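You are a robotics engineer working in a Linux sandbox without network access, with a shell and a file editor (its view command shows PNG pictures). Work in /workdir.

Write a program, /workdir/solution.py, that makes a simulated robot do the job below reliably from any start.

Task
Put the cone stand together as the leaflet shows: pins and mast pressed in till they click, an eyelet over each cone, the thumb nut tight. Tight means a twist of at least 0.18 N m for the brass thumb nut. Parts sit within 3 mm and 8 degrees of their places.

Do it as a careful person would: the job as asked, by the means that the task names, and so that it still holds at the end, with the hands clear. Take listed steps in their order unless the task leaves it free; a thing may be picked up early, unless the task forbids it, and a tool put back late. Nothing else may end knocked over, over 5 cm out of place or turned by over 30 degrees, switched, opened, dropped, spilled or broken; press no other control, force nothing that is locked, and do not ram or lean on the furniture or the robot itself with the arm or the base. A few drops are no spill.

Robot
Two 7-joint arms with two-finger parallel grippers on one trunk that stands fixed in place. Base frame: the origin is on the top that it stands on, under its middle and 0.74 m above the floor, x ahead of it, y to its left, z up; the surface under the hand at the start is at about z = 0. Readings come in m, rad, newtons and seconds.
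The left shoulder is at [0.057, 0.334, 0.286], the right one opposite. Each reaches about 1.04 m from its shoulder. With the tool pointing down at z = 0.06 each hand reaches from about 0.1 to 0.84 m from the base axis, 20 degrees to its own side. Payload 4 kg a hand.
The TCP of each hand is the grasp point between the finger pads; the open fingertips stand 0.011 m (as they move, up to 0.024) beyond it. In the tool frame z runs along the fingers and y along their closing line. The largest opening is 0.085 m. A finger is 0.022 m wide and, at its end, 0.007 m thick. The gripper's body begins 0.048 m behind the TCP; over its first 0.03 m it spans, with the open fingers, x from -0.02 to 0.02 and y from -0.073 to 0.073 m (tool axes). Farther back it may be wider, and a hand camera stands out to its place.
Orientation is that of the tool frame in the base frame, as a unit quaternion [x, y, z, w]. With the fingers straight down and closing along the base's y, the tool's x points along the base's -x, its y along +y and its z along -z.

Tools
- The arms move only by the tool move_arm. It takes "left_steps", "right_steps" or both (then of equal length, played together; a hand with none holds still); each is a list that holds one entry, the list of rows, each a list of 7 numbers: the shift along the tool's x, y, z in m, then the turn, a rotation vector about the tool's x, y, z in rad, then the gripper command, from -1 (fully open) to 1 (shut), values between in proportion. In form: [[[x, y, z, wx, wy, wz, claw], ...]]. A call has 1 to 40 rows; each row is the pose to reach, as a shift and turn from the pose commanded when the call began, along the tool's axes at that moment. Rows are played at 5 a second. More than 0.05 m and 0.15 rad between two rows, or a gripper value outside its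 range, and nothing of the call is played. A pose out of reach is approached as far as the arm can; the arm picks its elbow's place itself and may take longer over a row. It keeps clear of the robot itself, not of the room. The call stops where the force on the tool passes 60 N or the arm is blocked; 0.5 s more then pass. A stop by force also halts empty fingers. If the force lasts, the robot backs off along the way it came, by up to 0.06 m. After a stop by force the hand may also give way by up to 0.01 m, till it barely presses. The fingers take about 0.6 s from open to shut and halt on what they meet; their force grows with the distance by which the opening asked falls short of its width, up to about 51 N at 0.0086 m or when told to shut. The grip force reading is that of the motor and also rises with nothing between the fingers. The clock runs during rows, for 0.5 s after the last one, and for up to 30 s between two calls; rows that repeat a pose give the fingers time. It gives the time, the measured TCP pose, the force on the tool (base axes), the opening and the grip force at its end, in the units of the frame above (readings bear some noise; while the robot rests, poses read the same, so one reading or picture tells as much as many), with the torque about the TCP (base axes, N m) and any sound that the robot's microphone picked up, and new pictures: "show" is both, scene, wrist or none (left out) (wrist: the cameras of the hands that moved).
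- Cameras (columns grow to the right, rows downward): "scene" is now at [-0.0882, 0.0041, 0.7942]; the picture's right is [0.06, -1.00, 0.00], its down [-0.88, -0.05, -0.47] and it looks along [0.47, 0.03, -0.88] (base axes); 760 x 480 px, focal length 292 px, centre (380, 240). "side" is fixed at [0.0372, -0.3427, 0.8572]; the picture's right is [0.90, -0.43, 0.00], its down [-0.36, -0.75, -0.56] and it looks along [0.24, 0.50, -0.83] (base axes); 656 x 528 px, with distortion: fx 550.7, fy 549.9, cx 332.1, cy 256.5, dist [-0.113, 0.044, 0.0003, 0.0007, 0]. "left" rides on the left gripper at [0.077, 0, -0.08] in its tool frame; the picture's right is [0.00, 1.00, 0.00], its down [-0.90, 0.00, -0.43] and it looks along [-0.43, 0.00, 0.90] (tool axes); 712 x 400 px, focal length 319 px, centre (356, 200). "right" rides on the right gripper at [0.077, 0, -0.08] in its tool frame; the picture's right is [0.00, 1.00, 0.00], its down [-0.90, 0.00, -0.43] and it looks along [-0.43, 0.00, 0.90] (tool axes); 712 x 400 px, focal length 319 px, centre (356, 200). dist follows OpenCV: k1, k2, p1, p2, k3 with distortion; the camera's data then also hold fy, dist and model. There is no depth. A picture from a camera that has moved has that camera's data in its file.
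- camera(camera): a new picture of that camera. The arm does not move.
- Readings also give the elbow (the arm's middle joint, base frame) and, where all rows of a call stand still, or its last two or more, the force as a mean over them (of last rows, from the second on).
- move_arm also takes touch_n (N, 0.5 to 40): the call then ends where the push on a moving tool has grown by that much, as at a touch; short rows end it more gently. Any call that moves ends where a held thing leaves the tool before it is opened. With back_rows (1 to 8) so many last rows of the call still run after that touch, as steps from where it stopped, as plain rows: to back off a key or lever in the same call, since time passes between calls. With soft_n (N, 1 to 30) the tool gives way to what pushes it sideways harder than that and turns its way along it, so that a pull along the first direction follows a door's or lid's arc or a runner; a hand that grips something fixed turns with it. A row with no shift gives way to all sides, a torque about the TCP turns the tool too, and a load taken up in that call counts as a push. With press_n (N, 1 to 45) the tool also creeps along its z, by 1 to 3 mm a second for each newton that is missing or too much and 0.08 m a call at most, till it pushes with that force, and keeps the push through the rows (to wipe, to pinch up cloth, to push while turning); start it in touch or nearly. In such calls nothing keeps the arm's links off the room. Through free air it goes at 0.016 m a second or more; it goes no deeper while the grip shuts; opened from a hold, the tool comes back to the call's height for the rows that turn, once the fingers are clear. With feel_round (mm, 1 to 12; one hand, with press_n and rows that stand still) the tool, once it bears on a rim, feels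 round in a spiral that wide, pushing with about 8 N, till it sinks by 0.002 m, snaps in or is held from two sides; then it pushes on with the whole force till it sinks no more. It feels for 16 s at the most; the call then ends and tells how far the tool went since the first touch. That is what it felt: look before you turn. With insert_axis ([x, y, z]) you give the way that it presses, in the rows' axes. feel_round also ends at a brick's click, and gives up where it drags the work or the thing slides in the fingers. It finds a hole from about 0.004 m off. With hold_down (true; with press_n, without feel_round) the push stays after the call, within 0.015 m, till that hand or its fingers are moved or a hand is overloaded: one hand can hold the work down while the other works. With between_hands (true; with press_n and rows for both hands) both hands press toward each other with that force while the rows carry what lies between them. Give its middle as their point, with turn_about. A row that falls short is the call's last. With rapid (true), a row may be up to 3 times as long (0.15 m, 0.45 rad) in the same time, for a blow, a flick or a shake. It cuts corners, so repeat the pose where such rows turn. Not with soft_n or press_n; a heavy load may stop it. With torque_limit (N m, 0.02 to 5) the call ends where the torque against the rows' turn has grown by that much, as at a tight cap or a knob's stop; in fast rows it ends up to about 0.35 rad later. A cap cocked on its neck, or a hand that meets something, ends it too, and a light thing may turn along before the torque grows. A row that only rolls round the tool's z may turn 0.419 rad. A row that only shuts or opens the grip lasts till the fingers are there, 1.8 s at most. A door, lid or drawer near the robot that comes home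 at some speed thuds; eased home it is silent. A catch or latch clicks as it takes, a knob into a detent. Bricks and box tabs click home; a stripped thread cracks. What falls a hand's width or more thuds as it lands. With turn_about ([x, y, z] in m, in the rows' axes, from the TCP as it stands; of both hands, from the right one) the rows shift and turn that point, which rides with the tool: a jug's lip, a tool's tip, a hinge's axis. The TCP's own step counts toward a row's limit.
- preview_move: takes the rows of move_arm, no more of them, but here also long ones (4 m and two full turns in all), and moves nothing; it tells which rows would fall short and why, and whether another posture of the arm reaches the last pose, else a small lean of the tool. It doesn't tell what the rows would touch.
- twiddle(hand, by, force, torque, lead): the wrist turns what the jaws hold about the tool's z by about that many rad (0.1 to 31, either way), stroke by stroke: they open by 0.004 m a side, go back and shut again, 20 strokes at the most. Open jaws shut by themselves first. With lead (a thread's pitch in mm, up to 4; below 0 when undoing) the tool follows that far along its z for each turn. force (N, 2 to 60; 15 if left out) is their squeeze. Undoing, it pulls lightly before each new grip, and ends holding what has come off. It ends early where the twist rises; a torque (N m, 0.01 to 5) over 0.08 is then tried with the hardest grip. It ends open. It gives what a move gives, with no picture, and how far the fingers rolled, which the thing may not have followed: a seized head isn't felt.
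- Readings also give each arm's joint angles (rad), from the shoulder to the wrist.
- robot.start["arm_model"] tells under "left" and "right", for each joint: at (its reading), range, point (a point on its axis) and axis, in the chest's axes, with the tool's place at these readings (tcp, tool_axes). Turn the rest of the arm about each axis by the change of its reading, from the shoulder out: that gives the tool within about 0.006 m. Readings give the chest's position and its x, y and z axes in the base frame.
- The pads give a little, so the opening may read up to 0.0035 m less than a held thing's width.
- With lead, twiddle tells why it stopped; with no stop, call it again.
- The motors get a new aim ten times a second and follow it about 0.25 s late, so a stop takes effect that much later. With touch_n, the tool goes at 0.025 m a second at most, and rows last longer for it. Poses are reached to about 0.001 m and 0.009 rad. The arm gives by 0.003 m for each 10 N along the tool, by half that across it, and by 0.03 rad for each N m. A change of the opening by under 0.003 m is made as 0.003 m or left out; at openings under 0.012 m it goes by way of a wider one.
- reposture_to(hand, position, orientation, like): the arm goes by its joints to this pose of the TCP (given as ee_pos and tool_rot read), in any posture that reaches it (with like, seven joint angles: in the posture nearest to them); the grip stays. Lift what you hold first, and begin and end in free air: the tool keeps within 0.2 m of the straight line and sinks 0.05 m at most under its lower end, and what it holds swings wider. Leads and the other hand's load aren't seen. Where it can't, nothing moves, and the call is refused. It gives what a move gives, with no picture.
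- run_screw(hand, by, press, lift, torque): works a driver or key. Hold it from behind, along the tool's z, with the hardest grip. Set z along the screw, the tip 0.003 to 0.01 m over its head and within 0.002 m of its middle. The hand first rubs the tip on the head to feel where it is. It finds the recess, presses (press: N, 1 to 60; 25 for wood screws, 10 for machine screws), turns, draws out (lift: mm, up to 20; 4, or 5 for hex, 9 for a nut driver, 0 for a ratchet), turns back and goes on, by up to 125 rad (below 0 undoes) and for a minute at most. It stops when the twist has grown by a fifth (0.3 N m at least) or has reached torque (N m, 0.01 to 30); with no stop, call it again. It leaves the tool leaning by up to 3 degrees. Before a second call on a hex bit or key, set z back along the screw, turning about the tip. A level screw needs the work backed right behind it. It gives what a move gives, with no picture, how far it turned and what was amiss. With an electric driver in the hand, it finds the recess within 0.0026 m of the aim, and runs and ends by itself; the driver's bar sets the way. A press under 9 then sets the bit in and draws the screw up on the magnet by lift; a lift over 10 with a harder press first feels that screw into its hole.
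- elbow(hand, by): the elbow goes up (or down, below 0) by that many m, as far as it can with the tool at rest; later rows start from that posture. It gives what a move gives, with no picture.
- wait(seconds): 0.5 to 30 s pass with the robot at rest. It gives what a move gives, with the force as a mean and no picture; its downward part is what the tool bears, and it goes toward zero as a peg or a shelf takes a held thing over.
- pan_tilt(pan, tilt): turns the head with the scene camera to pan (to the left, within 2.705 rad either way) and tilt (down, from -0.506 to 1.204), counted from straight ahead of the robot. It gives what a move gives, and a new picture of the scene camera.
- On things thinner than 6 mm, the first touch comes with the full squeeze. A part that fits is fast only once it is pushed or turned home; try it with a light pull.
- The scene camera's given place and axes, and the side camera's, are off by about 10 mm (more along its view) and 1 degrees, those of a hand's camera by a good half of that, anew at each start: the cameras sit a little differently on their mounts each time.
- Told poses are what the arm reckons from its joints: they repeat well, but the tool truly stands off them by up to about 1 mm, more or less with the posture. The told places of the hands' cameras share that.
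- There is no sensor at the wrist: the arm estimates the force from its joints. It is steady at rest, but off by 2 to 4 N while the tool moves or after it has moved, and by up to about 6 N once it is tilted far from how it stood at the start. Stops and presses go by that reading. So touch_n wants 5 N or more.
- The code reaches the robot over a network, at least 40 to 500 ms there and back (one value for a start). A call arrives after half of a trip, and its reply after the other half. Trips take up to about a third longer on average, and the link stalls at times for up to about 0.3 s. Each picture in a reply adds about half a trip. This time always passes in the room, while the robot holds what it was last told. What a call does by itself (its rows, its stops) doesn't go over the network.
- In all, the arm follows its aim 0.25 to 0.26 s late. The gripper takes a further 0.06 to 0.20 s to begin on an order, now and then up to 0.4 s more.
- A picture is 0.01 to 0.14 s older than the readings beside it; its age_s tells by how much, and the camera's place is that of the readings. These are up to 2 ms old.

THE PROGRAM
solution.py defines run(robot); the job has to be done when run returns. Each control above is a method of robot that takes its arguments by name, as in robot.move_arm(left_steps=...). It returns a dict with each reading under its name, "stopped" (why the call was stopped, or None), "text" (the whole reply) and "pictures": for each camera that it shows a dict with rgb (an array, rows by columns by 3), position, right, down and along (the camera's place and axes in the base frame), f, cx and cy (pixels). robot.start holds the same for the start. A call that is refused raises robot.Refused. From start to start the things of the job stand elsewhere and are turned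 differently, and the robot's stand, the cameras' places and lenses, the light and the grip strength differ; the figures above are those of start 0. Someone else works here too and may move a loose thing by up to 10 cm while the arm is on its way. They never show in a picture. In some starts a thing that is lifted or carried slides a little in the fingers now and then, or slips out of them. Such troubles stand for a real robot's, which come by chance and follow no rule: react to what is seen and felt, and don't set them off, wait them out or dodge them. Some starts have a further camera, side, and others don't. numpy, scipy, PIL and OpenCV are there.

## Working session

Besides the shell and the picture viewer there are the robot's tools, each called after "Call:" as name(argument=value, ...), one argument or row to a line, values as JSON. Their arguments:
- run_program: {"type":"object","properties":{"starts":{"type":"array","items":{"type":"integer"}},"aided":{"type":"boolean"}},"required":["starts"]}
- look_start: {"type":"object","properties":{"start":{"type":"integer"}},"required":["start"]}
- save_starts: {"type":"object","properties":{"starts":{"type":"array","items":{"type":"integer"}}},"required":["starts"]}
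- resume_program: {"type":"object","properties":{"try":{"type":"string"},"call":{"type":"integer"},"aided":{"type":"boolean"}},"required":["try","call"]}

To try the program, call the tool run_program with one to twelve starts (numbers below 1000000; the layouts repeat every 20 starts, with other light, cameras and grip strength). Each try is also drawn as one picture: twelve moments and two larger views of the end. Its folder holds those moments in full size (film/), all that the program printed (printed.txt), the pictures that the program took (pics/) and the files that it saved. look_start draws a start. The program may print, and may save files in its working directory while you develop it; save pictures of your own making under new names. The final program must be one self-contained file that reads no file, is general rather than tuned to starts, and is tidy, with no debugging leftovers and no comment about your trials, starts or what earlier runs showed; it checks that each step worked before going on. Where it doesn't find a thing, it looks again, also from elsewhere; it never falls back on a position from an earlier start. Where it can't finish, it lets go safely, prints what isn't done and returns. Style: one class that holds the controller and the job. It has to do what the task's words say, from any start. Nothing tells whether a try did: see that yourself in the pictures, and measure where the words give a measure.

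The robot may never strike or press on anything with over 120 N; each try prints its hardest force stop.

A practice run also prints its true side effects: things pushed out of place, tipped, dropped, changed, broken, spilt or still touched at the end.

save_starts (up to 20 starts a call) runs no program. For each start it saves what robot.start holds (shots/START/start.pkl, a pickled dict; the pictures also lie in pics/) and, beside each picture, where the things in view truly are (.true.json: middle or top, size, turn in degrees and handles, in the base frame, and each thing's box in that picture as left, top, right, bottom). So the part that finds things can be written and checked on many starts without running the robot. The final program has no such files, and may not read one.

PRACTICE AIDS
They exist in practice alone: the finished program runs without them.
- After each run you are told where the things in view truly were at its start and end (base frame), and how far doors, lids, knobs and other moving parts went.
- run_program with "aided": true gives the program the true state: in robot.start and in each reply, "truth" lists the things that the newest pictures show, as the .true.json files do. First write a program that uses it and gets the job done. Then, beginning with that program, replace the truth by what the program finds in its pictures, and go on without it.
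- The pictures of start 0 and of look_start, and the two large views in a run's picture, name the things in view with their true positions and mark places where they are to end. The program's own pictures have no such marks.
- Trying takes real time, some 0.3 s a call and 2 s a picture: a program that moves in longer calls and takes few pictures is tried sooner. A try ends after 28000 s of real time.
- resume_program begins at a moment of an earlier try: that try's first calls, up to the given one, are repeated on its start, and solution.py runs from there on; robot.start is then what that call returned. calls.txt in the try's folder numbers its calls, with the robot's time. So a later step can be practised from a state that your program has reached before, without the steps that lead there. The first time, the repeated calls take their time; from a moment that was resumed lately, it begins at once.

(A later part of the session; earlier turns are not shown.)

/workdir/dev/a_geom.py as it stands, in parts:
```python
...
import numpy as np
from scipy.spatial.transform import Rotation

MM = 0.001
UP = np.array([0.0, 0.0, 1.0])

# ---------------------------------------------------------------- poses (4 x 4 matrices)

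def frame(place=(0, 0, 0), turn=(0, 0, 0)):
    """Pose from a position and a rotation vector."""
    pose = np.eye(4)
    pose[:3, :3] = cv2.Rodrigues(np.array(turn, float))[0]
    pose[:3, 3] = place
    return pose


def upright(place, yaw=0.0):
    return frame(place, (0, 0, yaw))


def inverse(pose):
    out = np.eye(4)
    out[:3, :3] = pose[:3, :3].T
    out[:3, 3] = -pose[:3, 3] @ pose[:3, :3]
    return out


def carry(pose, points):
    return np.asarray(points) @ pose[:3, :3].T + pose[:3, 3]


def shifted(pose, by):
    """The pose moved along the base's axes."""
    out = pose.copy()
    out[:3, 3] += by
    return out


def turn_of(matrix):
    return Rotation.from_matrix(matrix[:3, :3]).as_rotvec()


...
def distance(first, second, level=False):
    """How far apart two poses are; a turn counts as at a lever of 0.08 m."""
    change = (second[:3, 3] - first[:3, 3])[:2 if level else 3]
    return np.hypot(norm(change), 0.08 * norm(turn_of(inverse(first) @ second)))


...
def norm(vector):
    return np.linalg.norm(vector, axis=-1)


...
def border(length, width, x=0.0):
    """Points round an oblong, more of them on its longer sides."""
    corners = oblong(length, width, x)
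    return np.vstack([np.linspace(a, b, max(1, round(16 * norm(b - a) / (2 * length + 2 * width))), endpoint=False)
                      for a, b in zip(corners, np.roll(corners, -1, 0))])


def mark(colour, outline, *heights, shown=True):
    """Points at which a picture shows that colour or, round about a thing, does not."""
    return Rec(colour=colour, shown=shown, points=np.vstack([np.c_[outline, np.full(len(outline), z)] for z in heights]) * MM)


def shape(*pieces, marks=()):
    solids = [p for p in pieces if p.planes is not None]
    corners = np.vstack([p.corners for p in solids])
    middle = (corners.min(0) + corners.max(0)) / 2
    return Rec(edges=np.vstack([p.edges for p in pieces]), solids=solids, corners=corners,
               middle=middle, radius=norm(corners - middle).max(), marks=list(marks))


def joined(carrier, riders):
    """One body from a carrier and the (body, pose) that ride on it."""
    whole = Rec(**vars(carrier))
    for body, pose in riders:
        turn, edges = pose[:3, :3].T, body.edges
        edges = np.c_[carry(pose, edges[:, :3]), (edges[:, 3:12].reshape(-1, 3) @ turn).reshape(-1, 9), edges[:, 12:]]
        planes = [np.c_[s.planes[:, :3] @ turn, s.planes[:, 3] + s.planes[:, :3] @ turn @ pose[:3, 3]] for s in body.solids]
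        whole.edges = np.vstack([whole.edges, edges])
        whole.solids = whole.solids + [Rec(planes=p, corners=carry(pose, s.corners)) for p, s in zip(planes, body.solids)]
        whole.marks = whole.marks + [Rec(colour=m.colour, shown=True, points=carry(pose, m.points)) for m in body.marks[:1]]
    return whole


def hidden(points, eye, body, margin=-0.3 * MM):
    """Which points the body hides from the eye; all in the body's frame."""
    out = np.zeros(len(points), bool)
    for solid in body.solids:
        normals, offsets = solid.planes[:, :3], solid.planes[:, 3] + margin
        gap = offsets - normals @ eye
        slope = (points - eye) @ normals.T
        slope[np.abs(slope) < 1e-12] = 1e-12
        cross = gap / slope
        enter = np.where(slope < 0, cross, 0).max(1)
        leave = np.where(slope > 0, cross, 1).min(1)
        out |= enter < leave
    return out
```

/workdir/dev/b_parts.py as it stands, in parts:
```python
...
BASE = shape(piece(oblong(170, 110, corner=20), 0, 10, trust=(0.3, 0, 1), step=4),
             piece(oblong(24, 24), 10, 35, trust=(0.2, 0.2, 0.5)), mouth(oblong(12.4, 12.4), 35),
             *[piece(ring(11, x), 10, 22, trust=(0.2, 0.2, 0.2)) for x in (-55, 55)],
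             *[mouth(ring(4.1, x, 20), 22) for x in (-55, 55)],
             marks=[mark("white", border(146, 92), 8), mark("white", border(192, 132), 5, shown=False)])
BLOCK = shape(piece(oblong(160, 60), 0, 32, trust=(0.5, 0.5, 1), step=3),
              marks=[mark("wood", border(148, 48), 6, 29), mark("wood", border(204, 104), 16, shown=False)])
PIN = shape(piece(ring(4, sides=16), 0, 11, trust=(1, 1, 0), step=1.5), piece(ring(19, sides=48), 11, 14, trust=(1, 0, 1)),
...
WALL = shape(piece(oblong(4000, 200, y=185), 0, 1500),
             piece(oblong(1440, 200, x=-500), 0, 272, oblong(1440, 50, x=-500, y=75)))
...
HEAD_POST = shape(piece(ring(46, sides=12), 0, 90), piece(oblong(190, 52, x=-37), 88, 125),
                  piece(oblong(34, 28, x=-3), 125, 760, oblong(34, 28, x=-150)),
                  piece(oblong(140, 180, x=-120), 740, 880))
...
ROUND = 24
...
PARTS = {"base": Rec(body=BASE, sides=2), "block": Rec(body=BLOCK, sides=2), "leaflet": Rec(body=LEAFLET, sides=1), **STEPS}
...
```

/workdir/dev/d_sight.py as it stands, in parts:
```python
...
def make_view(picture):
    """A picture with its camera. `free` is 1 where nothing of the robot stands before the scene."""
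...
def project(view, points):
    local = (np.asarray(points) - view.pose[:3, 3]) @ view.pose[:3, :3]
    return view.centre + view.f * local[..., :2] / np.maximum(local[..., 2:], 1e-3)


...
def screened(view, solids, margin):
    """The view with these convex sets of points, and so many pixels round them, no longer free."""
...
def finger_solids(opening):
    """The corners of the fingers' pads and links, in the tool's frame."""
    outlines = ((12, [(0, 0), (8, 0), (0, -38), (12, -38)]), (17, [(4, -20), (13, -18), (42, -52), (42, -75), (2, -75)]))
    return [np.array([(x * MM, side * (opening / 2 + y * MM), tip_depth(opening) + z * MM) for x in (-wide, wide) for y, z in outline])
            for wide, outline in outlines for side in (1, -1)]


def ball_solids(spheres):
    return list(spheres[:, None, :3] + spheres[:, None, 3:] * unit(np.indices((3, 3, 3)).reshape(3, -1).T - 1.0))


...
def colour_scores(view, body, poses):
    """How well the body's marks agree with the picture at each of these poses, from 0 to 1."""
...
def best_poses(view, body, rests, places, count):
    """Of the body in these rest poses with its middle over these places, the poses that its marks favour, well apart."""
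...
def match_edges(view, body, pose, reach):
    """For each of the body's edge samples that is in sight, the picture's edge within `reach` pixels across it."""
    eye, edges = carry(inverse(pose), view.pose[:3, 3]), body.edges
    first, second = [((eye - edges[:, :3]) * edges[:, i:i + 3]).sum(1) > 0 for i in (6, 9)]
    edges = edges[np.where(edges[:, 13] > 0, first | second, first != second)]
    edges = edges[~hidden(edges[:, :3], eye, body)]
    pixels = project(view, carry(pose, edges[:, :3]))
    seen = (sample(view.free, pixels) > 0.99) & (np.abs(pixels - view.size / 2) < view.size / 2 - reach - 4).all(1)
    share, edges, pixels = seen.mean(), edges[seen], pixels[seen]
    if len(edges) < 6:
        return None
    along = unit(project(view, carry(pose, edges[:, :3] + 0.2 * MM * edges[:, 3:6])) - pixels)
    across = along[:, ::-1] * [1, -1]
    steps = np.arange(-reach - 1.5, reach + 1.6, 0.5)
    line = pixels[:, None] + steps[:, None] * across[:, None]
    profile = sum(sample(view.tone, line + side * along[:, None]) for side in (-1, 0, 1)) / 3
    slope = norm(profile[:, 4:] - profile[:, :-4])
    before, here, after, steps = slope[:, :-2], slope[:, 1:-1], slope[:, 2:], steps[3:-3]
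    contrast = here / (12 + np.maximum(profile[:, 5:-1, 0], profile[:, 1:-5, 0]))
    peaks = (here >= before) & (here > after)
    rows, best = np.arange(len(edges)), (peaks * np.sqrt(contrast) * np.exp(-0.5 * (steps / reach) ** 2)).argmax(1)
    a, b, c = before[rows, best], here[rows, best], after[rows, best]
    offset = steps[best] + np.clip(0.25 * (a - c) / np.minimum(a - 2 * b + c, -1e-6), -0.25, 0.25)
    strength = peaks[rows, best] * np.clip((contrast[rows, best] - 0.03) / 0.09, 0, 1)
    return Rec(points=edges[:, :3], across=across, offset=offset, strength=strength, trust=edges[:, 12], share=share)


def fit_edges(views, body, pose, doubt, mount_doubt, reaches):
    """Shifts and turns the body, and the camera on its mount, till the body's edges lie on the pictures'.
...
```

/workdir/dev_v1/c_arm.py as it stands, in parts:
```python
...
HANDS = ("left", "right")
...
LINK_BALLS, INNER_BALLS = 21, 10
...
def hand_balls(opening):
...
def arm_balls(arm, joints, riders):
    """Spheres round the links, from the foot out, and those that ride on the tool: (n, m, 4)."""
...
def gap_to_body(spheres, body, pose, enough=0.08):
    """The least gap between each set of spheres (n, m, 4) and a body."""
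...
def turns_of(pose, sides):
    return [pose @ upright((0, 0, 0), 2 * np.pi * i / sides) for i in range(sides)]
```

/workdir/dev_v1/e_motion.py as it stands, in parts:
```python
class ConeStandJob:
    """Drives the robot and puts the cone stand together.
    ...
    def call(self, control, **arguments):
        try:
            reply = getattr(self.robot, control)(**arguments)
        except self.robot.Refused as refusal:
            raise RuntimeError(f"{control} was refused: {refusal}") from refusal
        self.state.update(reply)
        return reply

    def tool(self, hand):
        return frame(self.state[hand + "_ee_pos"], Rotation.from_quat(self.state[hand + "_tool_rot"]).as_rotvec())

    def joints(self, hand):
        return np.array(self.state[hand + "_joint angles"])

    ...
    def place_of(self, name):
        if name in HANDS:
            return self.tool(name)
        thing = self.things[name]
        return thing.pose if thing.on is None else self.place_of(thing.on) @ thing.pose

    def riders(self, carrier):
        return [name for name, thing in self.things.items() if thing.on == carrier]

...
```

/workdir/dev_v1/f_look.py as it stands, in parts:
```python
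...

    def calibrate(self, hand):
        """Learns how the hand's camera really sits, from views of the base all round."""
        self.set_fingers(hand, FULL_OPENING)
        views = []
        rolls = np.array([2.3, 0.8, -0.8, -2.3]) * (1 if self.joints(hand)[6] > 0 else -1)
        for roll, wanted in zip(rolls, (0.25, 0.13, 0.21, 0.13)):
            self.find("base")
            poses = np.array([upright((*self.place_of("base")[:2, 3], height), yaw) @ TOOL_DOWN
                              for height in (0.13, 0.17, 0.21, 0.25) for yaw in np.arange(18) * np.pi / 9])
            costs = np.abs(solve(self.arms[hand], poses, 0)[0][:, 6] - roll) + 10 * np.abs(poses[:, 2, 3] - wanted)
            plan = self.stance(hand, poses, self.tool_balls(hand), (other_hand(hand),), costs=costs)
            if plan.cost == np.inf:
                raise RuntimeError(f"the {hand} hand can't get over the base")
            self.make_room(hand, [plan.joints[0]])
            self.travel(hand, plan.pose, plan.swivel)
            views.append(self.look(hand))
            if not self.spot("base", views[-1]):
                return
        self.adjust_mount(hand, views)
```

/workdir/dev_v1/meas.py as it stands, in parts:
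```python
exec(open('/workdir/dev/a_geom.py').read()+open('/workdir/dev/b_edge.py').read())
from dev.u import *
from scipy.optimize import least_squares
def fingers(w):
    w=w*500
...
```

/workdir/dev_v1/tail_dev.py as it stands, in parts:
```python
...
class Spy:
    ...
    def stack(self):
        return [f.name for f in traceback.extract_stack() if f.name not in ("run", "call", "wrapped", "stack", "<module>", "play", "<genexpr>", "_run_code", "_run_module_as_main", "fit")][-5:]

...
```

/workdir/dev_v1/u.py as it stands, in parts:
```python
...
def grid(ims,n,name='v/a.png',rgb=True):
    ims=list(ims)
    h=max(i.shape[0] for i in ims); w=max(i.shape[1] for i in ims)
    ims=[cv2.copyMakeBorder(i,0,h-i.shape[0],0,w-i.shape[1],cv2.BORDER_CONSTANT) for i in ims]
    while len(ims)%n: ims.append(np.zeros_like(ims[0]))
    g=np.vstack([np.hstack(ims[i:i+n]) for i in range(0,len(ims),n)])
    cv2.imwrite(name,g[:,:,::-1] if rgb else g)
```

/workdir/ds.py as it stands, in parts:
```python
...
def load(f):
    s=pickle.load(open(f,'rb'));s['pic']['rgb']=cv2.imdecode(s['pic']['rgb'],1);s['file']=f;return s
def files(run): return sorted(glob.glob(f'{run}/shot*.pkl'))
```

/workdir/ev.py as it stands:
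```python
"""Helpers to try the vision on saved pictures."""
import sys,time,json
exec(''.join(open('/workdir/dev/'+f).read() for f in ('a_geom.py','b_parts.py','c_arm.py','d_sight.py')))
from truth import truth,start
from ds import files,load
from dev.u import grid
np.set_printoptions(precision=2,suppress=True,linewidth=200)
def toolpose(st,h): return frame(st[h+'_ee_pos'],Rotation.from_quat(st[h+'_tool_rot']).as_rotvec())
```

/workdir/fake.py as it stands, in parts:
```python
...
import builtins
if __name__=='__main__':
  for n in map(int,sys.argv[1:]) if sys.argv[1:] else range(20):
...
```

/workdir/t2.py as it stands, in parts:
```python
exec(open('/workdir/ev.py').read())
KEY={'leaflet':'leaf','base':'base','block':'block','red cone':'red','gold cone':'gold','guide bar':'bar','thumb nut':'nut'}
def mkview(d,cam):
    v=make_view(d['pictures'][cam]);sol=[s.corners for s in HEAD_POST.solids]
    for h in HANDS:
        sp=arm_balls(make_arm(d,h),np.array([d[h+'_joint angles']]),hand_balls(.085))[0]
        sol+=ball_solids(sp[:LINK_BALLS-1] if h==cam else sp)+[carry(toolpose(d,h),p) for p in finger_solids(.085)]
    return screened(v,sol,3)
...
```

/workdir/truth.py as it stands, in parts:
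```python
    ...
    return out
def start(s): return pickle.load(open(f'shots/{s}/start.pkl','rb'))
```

```bash
cd /workdir && sed -i 's/for s in HEAD_POST.solids\]/for s in HEAD_POST.solids[:3]]/' t2.py && OMP_NUM_THREADS=1 python3 t2.py scene 1 4 5 7 8 9 10 17 18 && cat > t3.py <<'E'
src=open('t2.py').read();exec(src[:src.index('res={}')])
out=[]
for s,c in ((0,'scene'),(1,'scene'),(5,'scene'),(11,'scene'),(19,'scene'),(17,'scene')):
    d=start(s);v=mkview(d,c);im=d['pictures'][c]['rgb'].copy()
    cc,_=cv2.findContours((v.free<.5).astype(np.uint8),cv2.RETR_LIST,cv2.CHAIN_APPROX_NONE);cv2.drawContours(im,cc,-1,(255,0,255),1)
    out.append(im[:,60:700])
grid(out,3)
E
python3 t3.py
```

```text
 1 |le 75 80 19mm x52 21 |ba 99 91 15mm x45 79 |bl 84 79 13mm x35 41 |re 63 82 16mm x26 44 |go 61 84 14mm x32 29 |ba 100 85 13mm x55 68 |nu 95 91  7mm x91 54 2.6s
 4 |le 75 76  3mm x52 18 |ba 100 90  7mm x48 38 |bl 70 87  8mm x28 45 |re 62 82 14mm x25 38 |go 77 87  9mm x29 23 |ba 100 78  8mm x46 33 |nu 100 97 15mm x70 62 1.7s
 5 |le 90 93 15mm x29 60 |ba 95 88  8mm x56 48 |bl 85 85 17mm x44 53 |re 89 81  9mm x35 46 |go 67 86 16mm x33 32 |ba     --     x55 50 |nu 96 76 22mm x96 71 1.6s
 7 |le 75 63 40mm x49 13 |ba 96 88 17mm x40 41 |bl 84 73 18mm        |re 75 86 24mm x26 35 |go 75 88 23mm x27 32 |ba 98 85 15mm x37 34 |nu 100 85 25mm x69 56 1.6s
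 8 |le 100 93 11mm x52 16 |ba 98 89  3mm x47 54 |bl 81 91  9mm x34 56 |re 83 80  1mm x22 54 |go 71 80  1mm x22 37 |ba 100 78  2mm x43 25 |nu 99 80  4mm x60 61 1.7s
 9 |le 73 83 17mm x52 27 |ba 99 88 13mm x46 34 |bl 59 74 12mm x26 45 |re 61 82 15mm x23 42 |go 84 83 14mm x30 25 |ba 100 81 17mm x32 28 |nu 100 71 16mm x45 63 2.1s
10 |le 89 100 10mm x47 22 |ba 98 89 13mm x43 40 |bl 87 85  8mm        |re 76 84 12mm x25 30 |go 88 86 13mm x33 24 |ba 100 88 15mm x53 51 |nu 100 84 11mm x99 64 1.8s
17 |le 66 79 25mm x53 21 |ba 98 86 19mm x45 75 |bl     --     x62 72 |re 55 80 18mm x23 44 |go 90 80 20mm x27 27 |ba 100 76 21mm x31 30 |nu 100 90 17mm x49 57 2.1s
18 |le 83 99 25mm x47 24 |ba 97 88 23mm x35 31 |bl 86 78 15mm x40 68 |re 77 86 24mm x61 45 |go 80 86 20mm x26 35 |ba 100 84 20mm x55 49 |nu 100 94 24mm x90 56 1.7s
```

View /workdir/v/a.png

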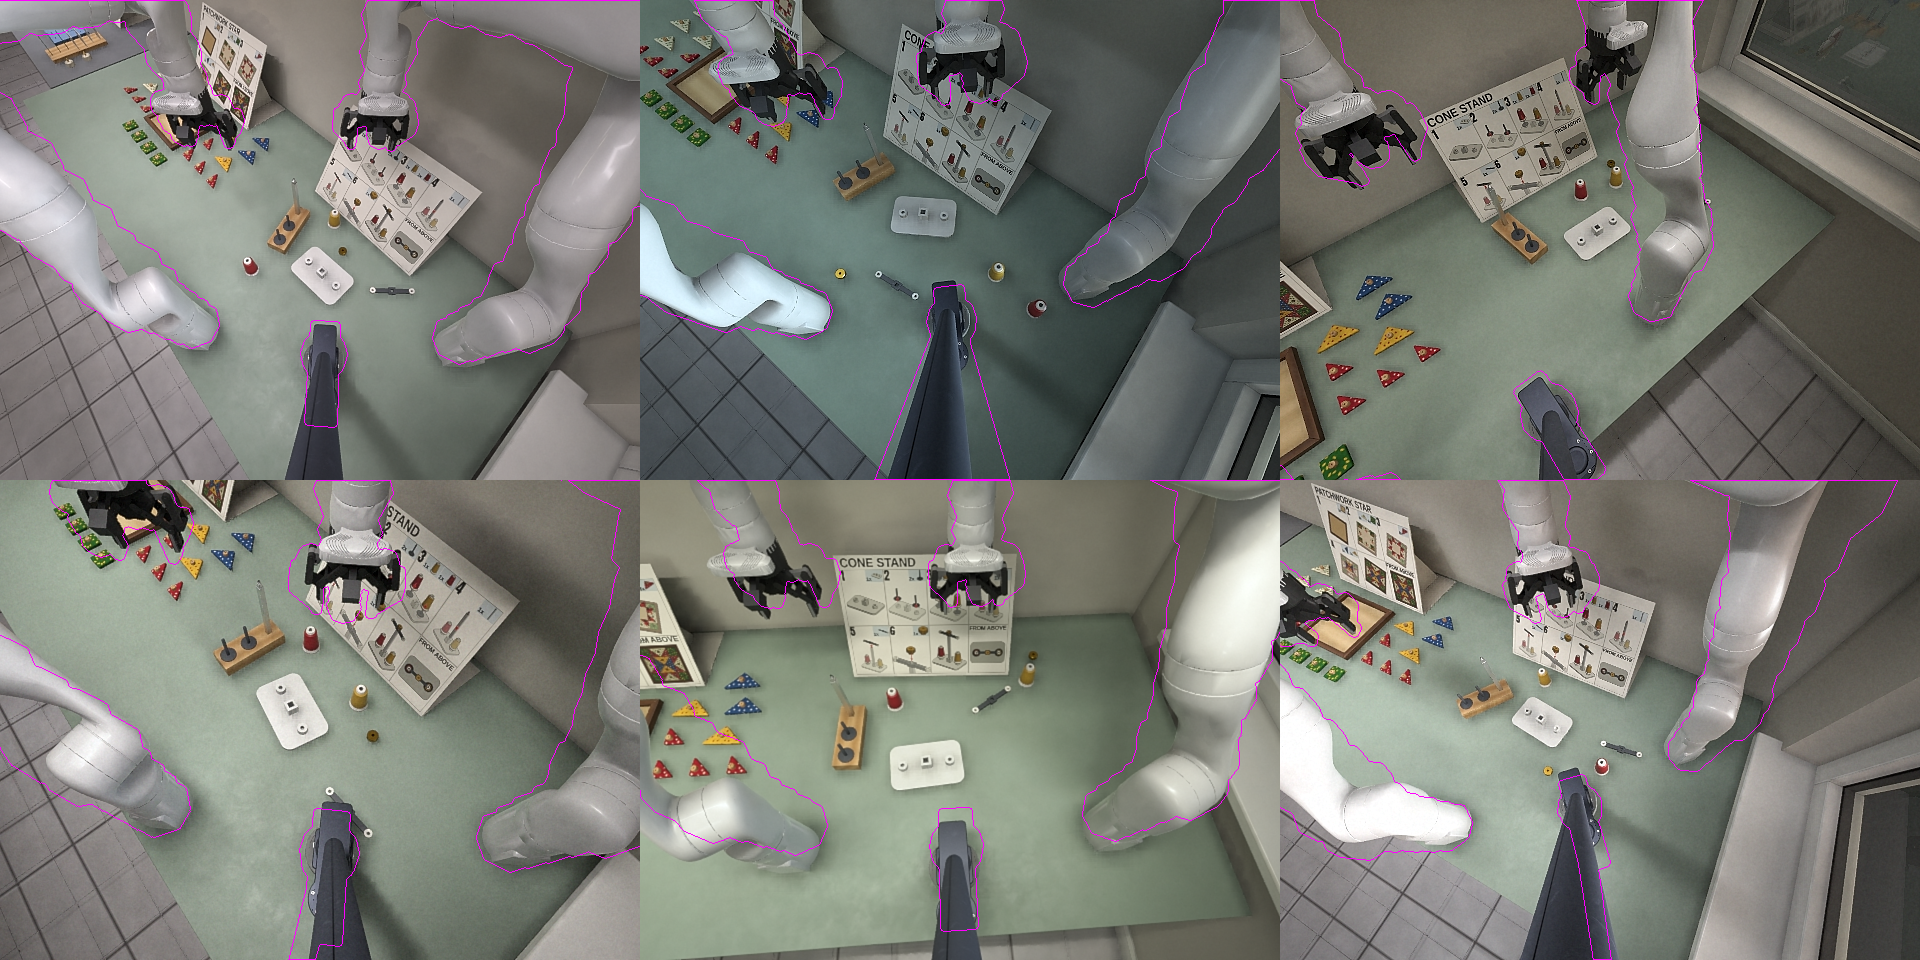

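```bash
cd /workdir && python3 - <<'E'
s=open('dev/a_geom.py').read()
a=s.index('def joined');b=s.index('def hidden(')
s=s[:a]+'''def moved(body, pose):
    turn, edges = pose[:3, :3].T, body.edges
    edges = np.c_[carry(pose, edges[:, :3]), (edges[:, 3:12].reshape(-1, 3) @ turn).reshape(-1, 9), edges[:, 12:]]
    solids = [Rec(planes=np.c_[solid.planes[:, :3] @ turn, solid.planes[:, 3] + solid.planes[:, :3] @ turn @ pose[:3, 3]],
                  corners=carry(pose, solid.corners), edges=edges[:0]) for solid in body.solids]
    return shape(Rec(planes=None, edges=edges), *solids,
                 marks=[Rec(colour=m.colour, shown=m.shown, points=carry(pose, m.points)) for m in body.marks])


def joined(carrier, riders):
    """One body of a carrier and the bodies that ride on it."""
    bodies = [carrier, *riders]
    return Rec(**{**vars(carrier), "edges": np.vstack([body.edges for body in bodies]),
                  "solids": [solid for body in bodies for solid in body.solids]})


'''+s[b:]
open('dev/a_geom.py','w').write(s)
s=open('dev/b_parts.py').read()
s=s.replace('''marks=[mark("wood", border(148, 48), 6, 29), mark("wood", border(204, 104), 16, shown=False)])''',
'''marks=[mark("wood", border(148, 48), 6, 29), mark("wood", border(204, 104), 16, shown=False)])''')
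open('dev/b_parts.py','w').write(s)
E
cat > dev/f_see.py <<'E'

    # ------------------------------------------------------------ seeing

    def view_of(self, camera, picture):
        """A picture, screened where the robot itself stands in it."""
        view = make_view(picture)
        view.camera, view.pose = camera, view.told @ self.mounts.get(camera, np.eye(4))
        view.doubt = (np.repeat([0.3 * MM, 0.001], 3) if camera in self.mounts else np.repeat([8 * MM, 0.015], 3))
        solids = [solid.corners for solid in HEAD_POST.solids[:-1]]
        for hand in HANDS:
            opening = self.state[hand + "_width"]
            spheres = arm_balls(self.arms[hand], self.joints(hand)[None], hand_balls(opening))[0]
            solids += ball_solids(spheres[:LINK_BALLS - 3] if hand == camera else spheres)
            solids += [carry(self.tool(hand), corners) for corners in finger_solids(opening)]
        view = screened(view, solids, 1 if camera in self.mounts else 4 if camera == "scene" else 10)
        if camera == "scene":
            view.pose = shifted(view.pose, self.head_error)
        return view

    def look(self, camera):
        return self.view_of(camera, self.call("camera", camera=camera)["pictures"][camera])

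    def body_of(self, name):
        return joined(PARTS[name].body, [moved(PARTS[rider].body, self.things[rider].pose) for rider in self.riders(name)])

    def past_loads(self, view):
        """The view, screened where the hands hold something."""
        return screened(view, [carry(self.place_of(name), solid.corners) for hand in HANDS for name in self.riders(hand)
                               for solid in PARTS[name].body.solids], 3)

    def measure(self, name, view, guess, slack):
        """Fits a thing that rests on the table, from a guess that is about `slack` off, and scores the fit."""
        body = self.body_of(name)
        reach = np.clip(view.f * slack / norm(guess[:3, 3] - view.pose[:3, 3]), 2.5, 14)
        fit = fit_edges([view], body, guess, [0.01, 0.01, 0, 0, 0, 0.15], view.doubt,
                        [reach, reach, max(reach / 2, 2), 2, 1.5, 1.5])
        view = Rec(**{**vars(view), "pose": view.pose @ fit.mount})
        fit.colour = colour_scores(view, body, fit.pose[None])[0]
        for rider in self.riders(name):
            if PARTS[rider].body.marks and name == "block":
                fit.colour *= np.sqrt(colour_scores(view, PARTS[rider].body, (fit.pose @ self.things[rider].pose)[None])[0])
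        fit.score = fit.colour * fit.support
        return fit
E
cat > t4.py <<'E'
exec(open('/workdir/ev.py').read())
exec(open('dev/e_motion.py').read()+open('dev/f_see.py').read())
import pickle
def setup(run):
    st=pickle.load(open(run+'/start.pkl','rb'));j=ConeStandJob(Rec(start=st));j.head_error=np.zeros(3);return j
def at(j,s):
    j.state.update(s['state']);j.things={k:Rec(**v) for k,v in s['things'].items()}
    return j.view_of(s['camera'],s['pic'])
def calib(j,shots,h):
    j.mounts.pop(h,None);vs=[at(j,s) for s in shots if s['camera']==h and 'calibrate' in s['tag']][-4:]
    if not vs: return
    f=fit_edges(vs,j.body_of('base'),j.place_of('base'),[.01,.01,0,0,0,.1],np.repeat([.008,.015],3),[14,14,8,5,3,2,1.5,1.5,1.5])
    j.mounts[h]=f.mount;return f
def draw(v,rgb,items,z=3,pad=15):
    im=cv2.resize((255*(rgb/255.)**.7).astype(np.uint8),None,fx=z,fy=z,interpolation=cv2.INTER_CUBIC);al=[]
    for body,pose in items:
        m=match_edges(v,body,pose,1.5)
        if m is None: continue
        p=project(v,carry(pose,m.points));al.append(p)
        for q,o,s in zip((p+.5)*z-.5,m.offset,m.strength): cv2.circle(im,(int(q[0]*16),int(q[1]*16)),16,(0,255,255) if abs(o)<.7 and s>.3 else (255,0,255),-1,cv2.LINE_AA,4)
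    if not al: return im[:10,:10]
    al=np.vstack(al);a=np.maximum(al.min(0)-pad,0).astype(int)*z;b=(al.max(0)+pad).astype(int)*z
    return im[a[1]:b[1],a[0]:b[0]]
RUNS=['runs/009_start0','runs/009_start1']+[f'runs/010_start{i}' for i in (2,4,5,6,7,8,9,10)]
if __name__=='__main__':
  for run in RUNS:
    j=setup(run);shots=[load(f) for f in files(run)]
    for h in HANDS:
        f=calib(j,shots,h)
        if f: print(run,h,'mount',f.mount[:3,3]*1e3,np.degrees(turn_of(f.mount)),'base',(f.pose[:3,3]-j.place_of('base')[:3,3])[:2]*1e3,f'sup {f.support:.2f}')
E
OMP_NUM_THREADS=1 python3 t4.py
```

```text
runs/009_start0 left mount [ 0.84  1.61 -9.87] [-0.43 -0.69  0.52] base [ 0.65 -0.43] sup 0.67
runs/009_start0 right mount [-5.64 -5.01 -3.01] [0.38 0.1  0.09] base [-0.13 -0.87] sup 0.86
runs/009_start1 left mount [-0.89  5.1   7.6 ] [-0.1  -0.04 -0.15] base [ 0.32 -1.29] sup 0.87
runs/009_start1 right mount [ 3.24 -0.05  0.99] [-0.34 -1.81 -1.32] base [0.57 0.2 ] sup 0.32
runs/010_start2 left mount [-0.9   4.42  4.68] [0.05 0.44 0.53] base [-0.57  0.16] sup 0.89
runs/010_start2 right mount [-3.78 -0.95 -1.54] [-0.25  0.01  0.17] base [ 0.16 -0.35] sup 0.82
runs/010_start4 left mount [ 2.11  0.87 15.  ] [0.22 0.06 0.05] base [-1.15 -0.28] sup 0.89
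runs/010_start5 right mount [ 0.9   4.94 -2.94] [ 0.44  0.26 -0.34] base [-1.11  0.81] sup 0.88
runs/010_start6 left mount [ 1.63  1.57 -3.39] [ 1.68 -0.43 -0.26] base [0.17 0.67] sup 0.25
runs/010_start6 right mount [ 0.13  0.34 -4.18] [-0.05  0.19 -0.39] base [ 0.64 -0.02] sup 0.87
runs/010_start7 left mount [1.78 3.56 5.13] [-0.4   0.27  0.35] base [-0.36 -0.42] sup 0.89
runs/010_start8 left mount [ 4.2  -0.03  4.81] [-0.21 -0.    0.43] base [-0.29  0.17] sup 0.73
runs/010_start8 right mount [-3.77 -0.34  3.07] [-0.19  0.2   0.17] base [ 0.   -0.49] sup 0.90
runs/010_start9 left mount [3.32 0.42 3.54] [0.62 0.   0.01] base [0.6 1.3] sup 0.58
runs/010_start9 right mount [-0.18 -1.49  0.63] [ 0.25  0.45 -0.51] base [-0.5   1.18] sup 0.87
runs/010_start10 left mount [-2.04  3.51  1.3 ] [-0.01 -0.2  -0.09] base [ 1.44 -0.2 ] sup 0.60
runs/010_start10 right mount [0.41 4.71 3.77] [ 0.51 -0.22  0.16] base [ 0.5  -0.28] sup 0.87
```

```bash
cd /workdir && python3 - <<'E'
s=open('dev/f_see.py').read()
a=s.index('    def measure(self')
s=s[:a]+'''    def measure(self, name, view, guess, slack):
        """Fits a thing that rests on the table, from a guess that is about `slack` off, and scores the fit."""
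        body = self.body_of(name)
        reach = np.clip(view.f * slack / norm(guess[:3, 3] - view.pose[:3, 3]), 2.5, 14)
        fit = fit_edges([view], body, guess, [0.01, 0.01, 0, 0, 0, 0.15], view.doubt,
                        [reach, reach, max(reach / 2, 2), 2, 1.5, 1.5])
        fit.view = Rec(**{**vars(view), "pose": view.pose @ fit.mount})
        fit.score = fit.support * colour_scores(fit.view, body, fit.pose[None])[0]
        return fit

    def open_places(self, name, step, around, radius):
        """Places on the table, near a point, that no other thing takes up."""
        places = np.stack(np.meshgrid(np.arange(-0.15, 0.8, step), np.arange(-0.85, 0.7, step), [0]), -1).reshape(-1, 3)
        places = places[norm(places[:, :2] - around[:2]) < radius]
        spheres = np.c_[places + 8 * MM * UP, np.zeros(len(places))][:, None]
        taken = [(self.body_of(other), thing.pose) for other, thing in self.things.items()
                 if other != name and thing.on is None and not thing.lost]
        for body, pose in taken + (self.walls() if name != "leaflet" else []):
            spheres = spheres[gap_to_body(spheres, body, pose) > 4 * MM]
        return spheres[:, 0, :3] * [1, 1, 0]

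    def locate(self, name, view, radius):
        """The best fit of a thing in the picture, within `radius` of where it was last; None if there is no good one."""
        part, thing, body = PARTS[name], self.things[name], self.body_of(name)
        view, fits = self.past_loads(view), []
        if not thing.lost:
            fits.append(self.measure(name, view, thing.pose, 5 * MM))
        if not fits or fits[0].score < 0.6:
            around = thing.pose[:3, 3] if thing.pose is not None else np.array([0.25, 0, 0])
            step = np.clip(body.radius / 14, 4 * MM, 0.014)
            count = 1 if part.sides == ROUND else int(2 * np.pi * body.radius / step / part.sides / 1.3)
            rests = [upright((0, 0, 0), 2 * np.pi * i / count / part.sides) for i in range(count)]
            guesses = best_poses(view, body, rests, self.open_places(name, step, around, radius), 3)
            fits += [self.measure(name, view, guess, 1.5 * step) for guess in guesses]
        fits = [fit for fit in fits if fit.score > 0.2 and fit.share > 0.25]
        return max(fits, key=lambda fit: fit.score, default=None)

    def walls(self):
        if self.things["leaflet"].lost:
            return []
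        return [(WALL, self.place_of("leaflet"))]

    def adjust_mount(self, hand, fits):
        """Finds the camera's seat on its mount that makes these fits of the base agree."""
        pose, body = fits[-1].pose, self.body_of("base")
        fits_turned = [min(turns_of(fit.pose, 2), key=lambda turn: distance(turn, pose)) for fit in fits]
        seen = [project(fit.view, carry(turn, BASE.corners)) for fit, turn in zip(fits, fits_turned)]

        def guess(values):
            return ([Rec(**{**vars(fit.view), "pose": fit.view.told @ frame(values[:3], values[3:6])}) for fit in fits],
                    pose @ upright((*values[6:8], 0), values[8]))

        def errors(values):
            views, base = guess(values)
            return np.ravel([project(view, carry(base, BASE.corners)) - pixels for view, pixels in zip(views, seen)])

        views, base = guess(least_squares(errors, np.zeros(9)).x)
        fit = fit_edges(views, body, base, [0.01, 0.01, 0, 0, 0, 0.1], np.repeat([8 * MM, 0.015], 3), [3, 2, 1.5, 1.5])
        fit.mount = inverse(views[0].told) @ views[0].pose @ fit.mount
        return fit
'''
open('dev/f_see.py','w').write(s)
s=open('dev/a_geom.py').read()
s=s.replace('from scipy.spatial','from scipy.optimize import least_squares\nfrom scipy.spatial')
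open('dev/a_geom.py','w').write(s)
s=open('t4.py').read()
s=s.replace('''vs=[at(j,s) for s in shots if s['camera']==h and 'calibrate' in s['tag']][-4:]
    if not vs: return
    f=fit_edges(vs,j.body_of('base'),j.place_of('base'),[.01,.01,0,0,0,.1],np.repeat([.008,.015],3),[14,14,8,5,3,2,1.5,1.5,1.5])
''','''fs=[j.locate('base',at(j,s),.1) for s in shots if s['camera']==h and 'calibrate' in s['tag']][-4:]
    if not fs: return
    f=j.adjust_mount(h,fs);f.each=[round(float(x.score),2) for x in fs]
''').replace("f'sup {f.support:.2f}'","f'sup {f.support:.2f}',f.each")
open('t4.py','w').write(s)
E
time OMP_NUM_THREADS=1 python3 t4.py
```

```text
runs/009_start0 left mount [32.83  9.27 -6.25] [ -0.23 -11.32  23.83] base [ 1.11 -0.38] sup 0.55 [0.54, 0.41, 0.4, 0.31]
runs/009_start0 right mount [-8.86 -4.77 -2.9 ] [ 0.38  1.05 -1.92] base [-0.13 -0.88] sup 0.86 [0.87, 0.83, 0.84, 0.78]
runs/009_start1 left mount [-11.77   6.06   8.01] [-0.08  3.86 -8.26] base [ 0.45 -1.3 ] sup 0.87 [0.91, 0.8, 0.89, 0.83]Traceback (most recent call last):
  File "/workdir/t4.py", line 29, in <module>
    f=calib(j,shots,h)
  File "/workdir/t4.py", line 12, in calib
    f=j.adjust_mount(h,fs);f.each=[round(float(x.score),2) for x in fs]
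  File "<string>", line 284, in adjust_mount
AttributeError: 'NoneType' object has no attribute 'pose'

real	0m5.371s
user	0m5.114s
sys	0m0.315s
```

```bash
cd /workdir && python3 - <<'E'
s=open('dev/f_see.py').read()
s=s.replace('''            return np.ravel([project(view, carry(base, BASE.corners)) - pixels for view, pixels in zip(views, seen)])''',
'''            misses = [project(view, carry(base, BASE.corners)) - pixels for view, pixels in zip(views, seen)]
            return np.r_[np.ravel(misses) / 8, values[:6] / views[0].doubt]''').replace("np.repeat([8 * MM, 0.015], 3), [3, 2,","views[0].doubt, [3, 2,")
open('dev/f_see.py','w').write(s)
E
cat > t5.py <<'E'
src=open('t4.py').read();exec(src[:src.index("if __name__")])
out=[]
for run,h in (('runs/009_start0','left'),('runs/009_start1','right')):
    j=setup(run);shots=[load(f) for f in files(run)]
    for s in [s for s in shots if s['camera']==h and 'calibrate' in s['tag']]:
        v=at(j,s);f=j.locate('base',v,.1) or j.measure('base',v,j.place_of('base'),.005)
        print(f.score,f.support,f.share)
        out.append(draw(f.view,s['pic']['rgb'],[(j.body_of('base'),f.pose)],2))
grid(out,4)
E
python3 t5.py
```

```text
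0.5428925572610745 0.6462305393558548 1.0
0.40751589271244115 0.570934289693394 1.0
0.40479453309766095 0.5629484146582151 1.0
0.3124999546201262 0.37956271373785244 1.0
0.29186991535912876 0.4243487161469359 1.0
0.4888963315772377 0.7369811049075484 1.0
0.24131672069032428 0.32657890126235045 1.0
0.11552286533817212 0.18004318062764715 1.0
```

View /workdir/v/a.png

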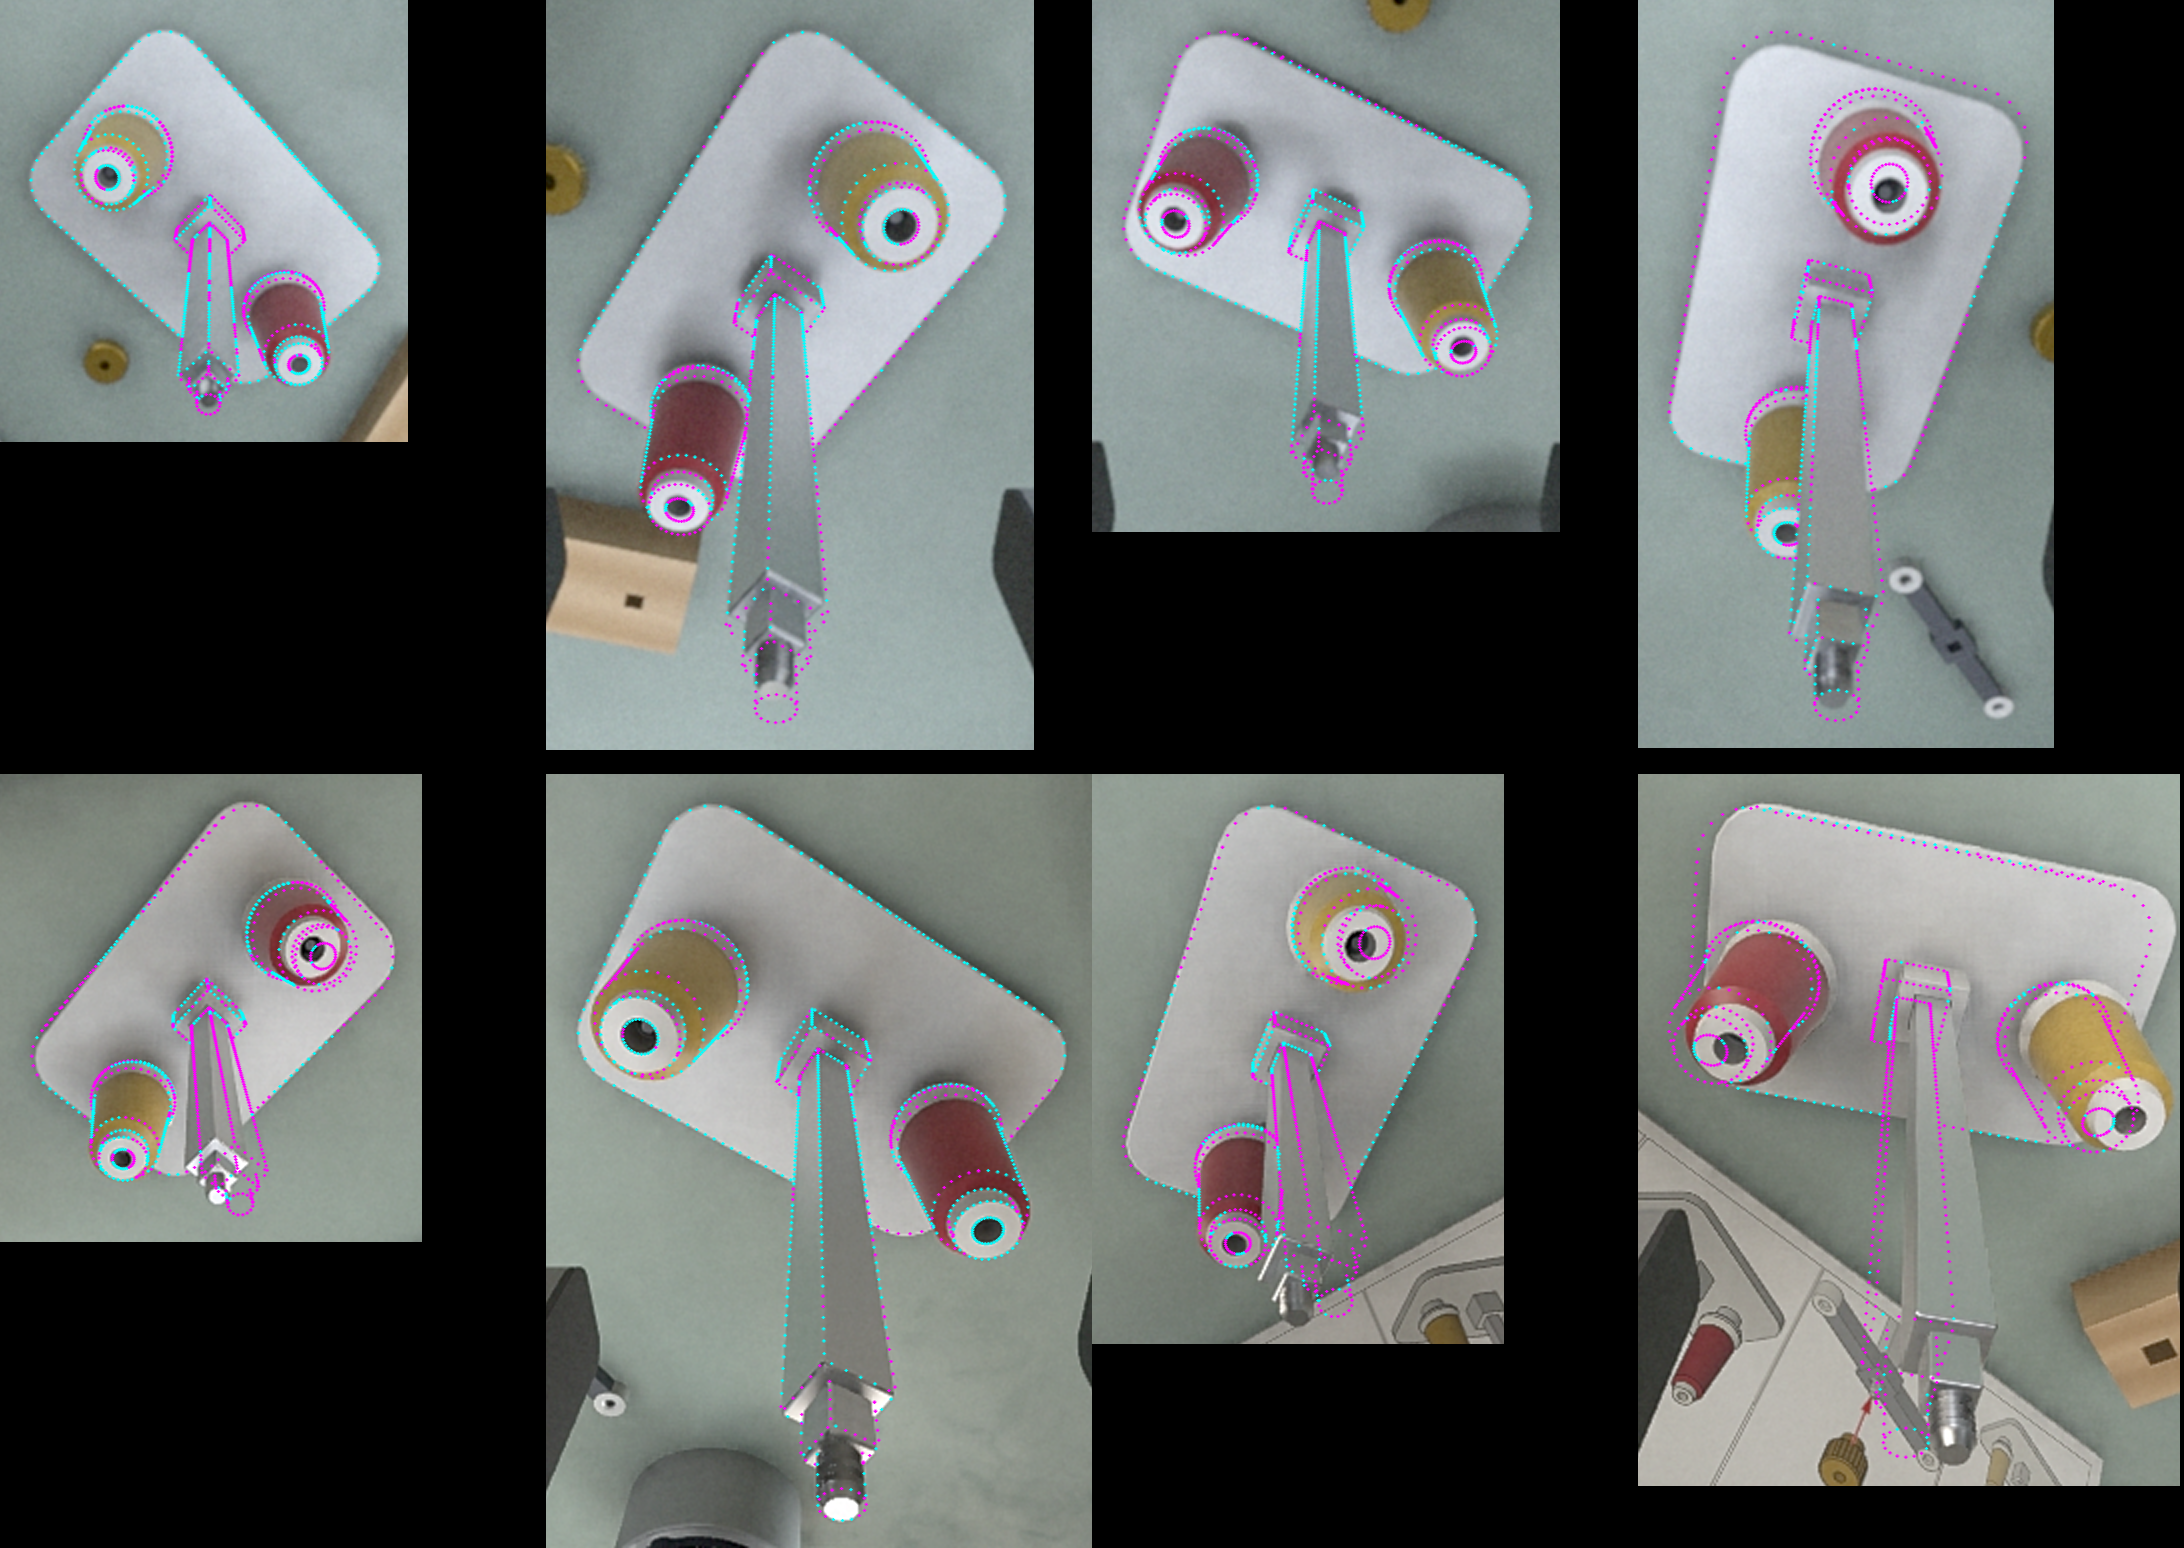

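```bash
cd /workdir && python3 - <<'E'
s=open('dev/a_geom.py').read()
s=s.replace('''    """One body of a carrier and the bodies that ride on it."""
    bodies = [carrier, *riders]
    return Rec(**{**vars(carrier), "edges": np.vstack([body.edges for body in bodies]),
                  "solids": [solid for body in bodies for solid in body.solids]})
''','''    """One body of a carrier and the bodies that ride on it; its main edges stay the carrier's."""
    bodies = [carrier, *riders]
    return changed(carrier, edges=np.vstack([body.edges for body in bodies]),
                   solids=[solid for body in bodies for solid in body.solids])
''')
s=s.replace('''    return Rec(edges=np.vstack([p.edges for p in pieces]), solids=solids, corners=corners,
''','''    edges = np.vstack([p.edges for p in pieces])
    return Rec(edges=edges, main_edges=edges, solids=solids, corners=corners,
''')
s=s.replace('''# ---------------------------------------------------------------- poses''','''def changed(record, **fields):
    return Rec(**{**vars(record), **fields})


# ---------------------------------------------------------------- poses''')
open('dev/a_geom.py','w').write(s)
import re
for f in ('dev/d_sight.py','dev/f_see.py'):
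    s=open(f).read()
    s=re.sub(r'Rec\(\*\*\{\*\*vars\(([\w.]+)\), "(\w+)": (.*?)\}\)',r'changed(\1, \2=\3)',s)
    s=s.replace('eye, edges = carry(inverse(pose), view.pose[:3, 3]), body.edges','eye, edges = carry(inverse(pose), view.pose[:3, 3]), body.main_edges if reach > 3 else body.edges')
    s=s.replace('[reach, reach, max(reach / 2, 2), 2, 1.5, 1.5])','[reach, reach, reach / 2 + 2, 3.5, 3, 2, 1.5, 1.5])')
    s=s.replace("views[0].doubt, [3, 2,","views[0].doubt, [5, 3.5, 3, 2,")
    open(f,'w').write(s)
E
grep -n changed dev/*.py | cut -c1-170; time OMP_NUM_THREADS=1 python3 t4.py
```

```text
dev/a_geom.py:12:def changed(record, **fields):
dev/a_geom.py:156:    return changed(carrier, edges=np.vstack([body.edges for body in bodies]),
dev/d_sight.py:66:    return changed(view, free=free)
dev/d_sight.py:155:            view = changed(view, pose=view.pose @ result.mount)
dev/f_see.py:37:        fit.view = changed(view, pose=view.pose @ fit.mount)
dev/f_see.py:80:            return ([changed(fit.view, pose=fit.view.told @ frame(values[:3], values[3:6])) for fit in fits],
runs/009_start0 left mount [  0.49   2.85 -10.27] [-0.2  -0.58  0.22] base [ 0.62 -0.48] sup 0.67 [0.54, 0.5, 0.51, 0.54]
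runs/009_start0 right mount [-5.67 -5.03 -3.02] [0.38 0.1  0.09] base [-0.13 -0.86] sup 0.86 [0.87, 0.83, 0.84, 0.78]
runs/009_start1 left mount [-0.91  5.11  7.6 ] [-0.1  -0.04 -0.16] base [ 0.32 -1.29] sup 0.87 [0.91, 0.8, 0.89, 0.83]
runs/009_start1 right mount [-4.91  1.62  4.39] [ 0.02 -0.4  -0.47] base [0.15 0.61] sup 0.74 [0.55, 0.5, 0.62, 0.39]
runs/010_start2 left mount [-0.87  4.43  4.68] [0.06 0.43 0.55] base [-0.57  0.16] sup 0.89 [0.84, 0.85, 0.86, 0.87]
runs/010_start2 right mount [-3.79 -0.91 -1.55] [-0.24  0.01  0.18] base [ 0.15 -0.35] sup 0.82 [0.76, 0.69, 0.66, 0.65]
runs/010_start4 left mount [ 2.13  0.87 15.01] [0.22 0.06 0.06] base [-1.15 -0.28] sup 0.89 [0.86, 0.83, 0.84, 0.61]
runs/010_start5 right mount [ 0.88  4.95 -2.93] [ 0.44  0.27 -0.36] base [-1.11  0.81] sup 0.88 [0.88, 0.79, 0.84, 0.83]
runs/010_start6 left mount [  2.07  -7.68 -14.65] [ 0.27 -0.54 -0.21] base [0.06 0.87] sup 0.65 [0.3, 0.5, 0.48, 0.41]
runs/010_start6 right mount [ 0.09  0.35 -4.18] [-0.05  0.2  -0.41] base [ 0.64 -0.02] sup 0.87 [0.87, 0.85, 0.83, 0.83]
runs/010_start7 left mount [1.78 3.56 5.13] [-0.39  0.27  0.35] base [-0.36 -0.42] sup 0.89 [0.89, 0.83, 0.86, 0.83]
runs/010_start8 left mount [5.02 0.35 4.87] [-0.12 -0.2   0.57] base [-0.3   0.23] sup 0.76 [0.77, 0.59, 0.64, 0.61]
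runs/010_start8 right mount [-3.79 -0.34  3.07] [-0.19  0.2   0.16] base [ 0.   -0.49] sup 0.90 [0.89, 0.84, 0.84, 0.83]
runs/010_start9 left mount [ 4.02 -3.24  4.37] [-0.1  -0.12 -0.29] base [0.64 1.26] sup 0.72 [0.52, 0.58, 0.5, 0.58]
runs/010_start9 right mount [-0.22 -1.48  0.63] [ 0.25  0.46 -0.54] base [-0.5   1.17] sup 0.87 [0.89, 0.82, 0.86, 0.79]
runs/010_start10 left mount [-3.75  4.89  1.43] [ 0.28  0.18 -0.24] base [ 1.42 -0.19] sup 0.74 [0.69, 0.56, 0.6, 0.53]
runs/010_start10 right mount [0.43 4.72 3.77] [ 0.51 -0.22  0.16] base [ 0.5  -0.28] sup 0.87 [0.91, 0.84, 0.86, 0.84]
real	0m15.614s
user	0m15.093s
sys	0m0.729s
```

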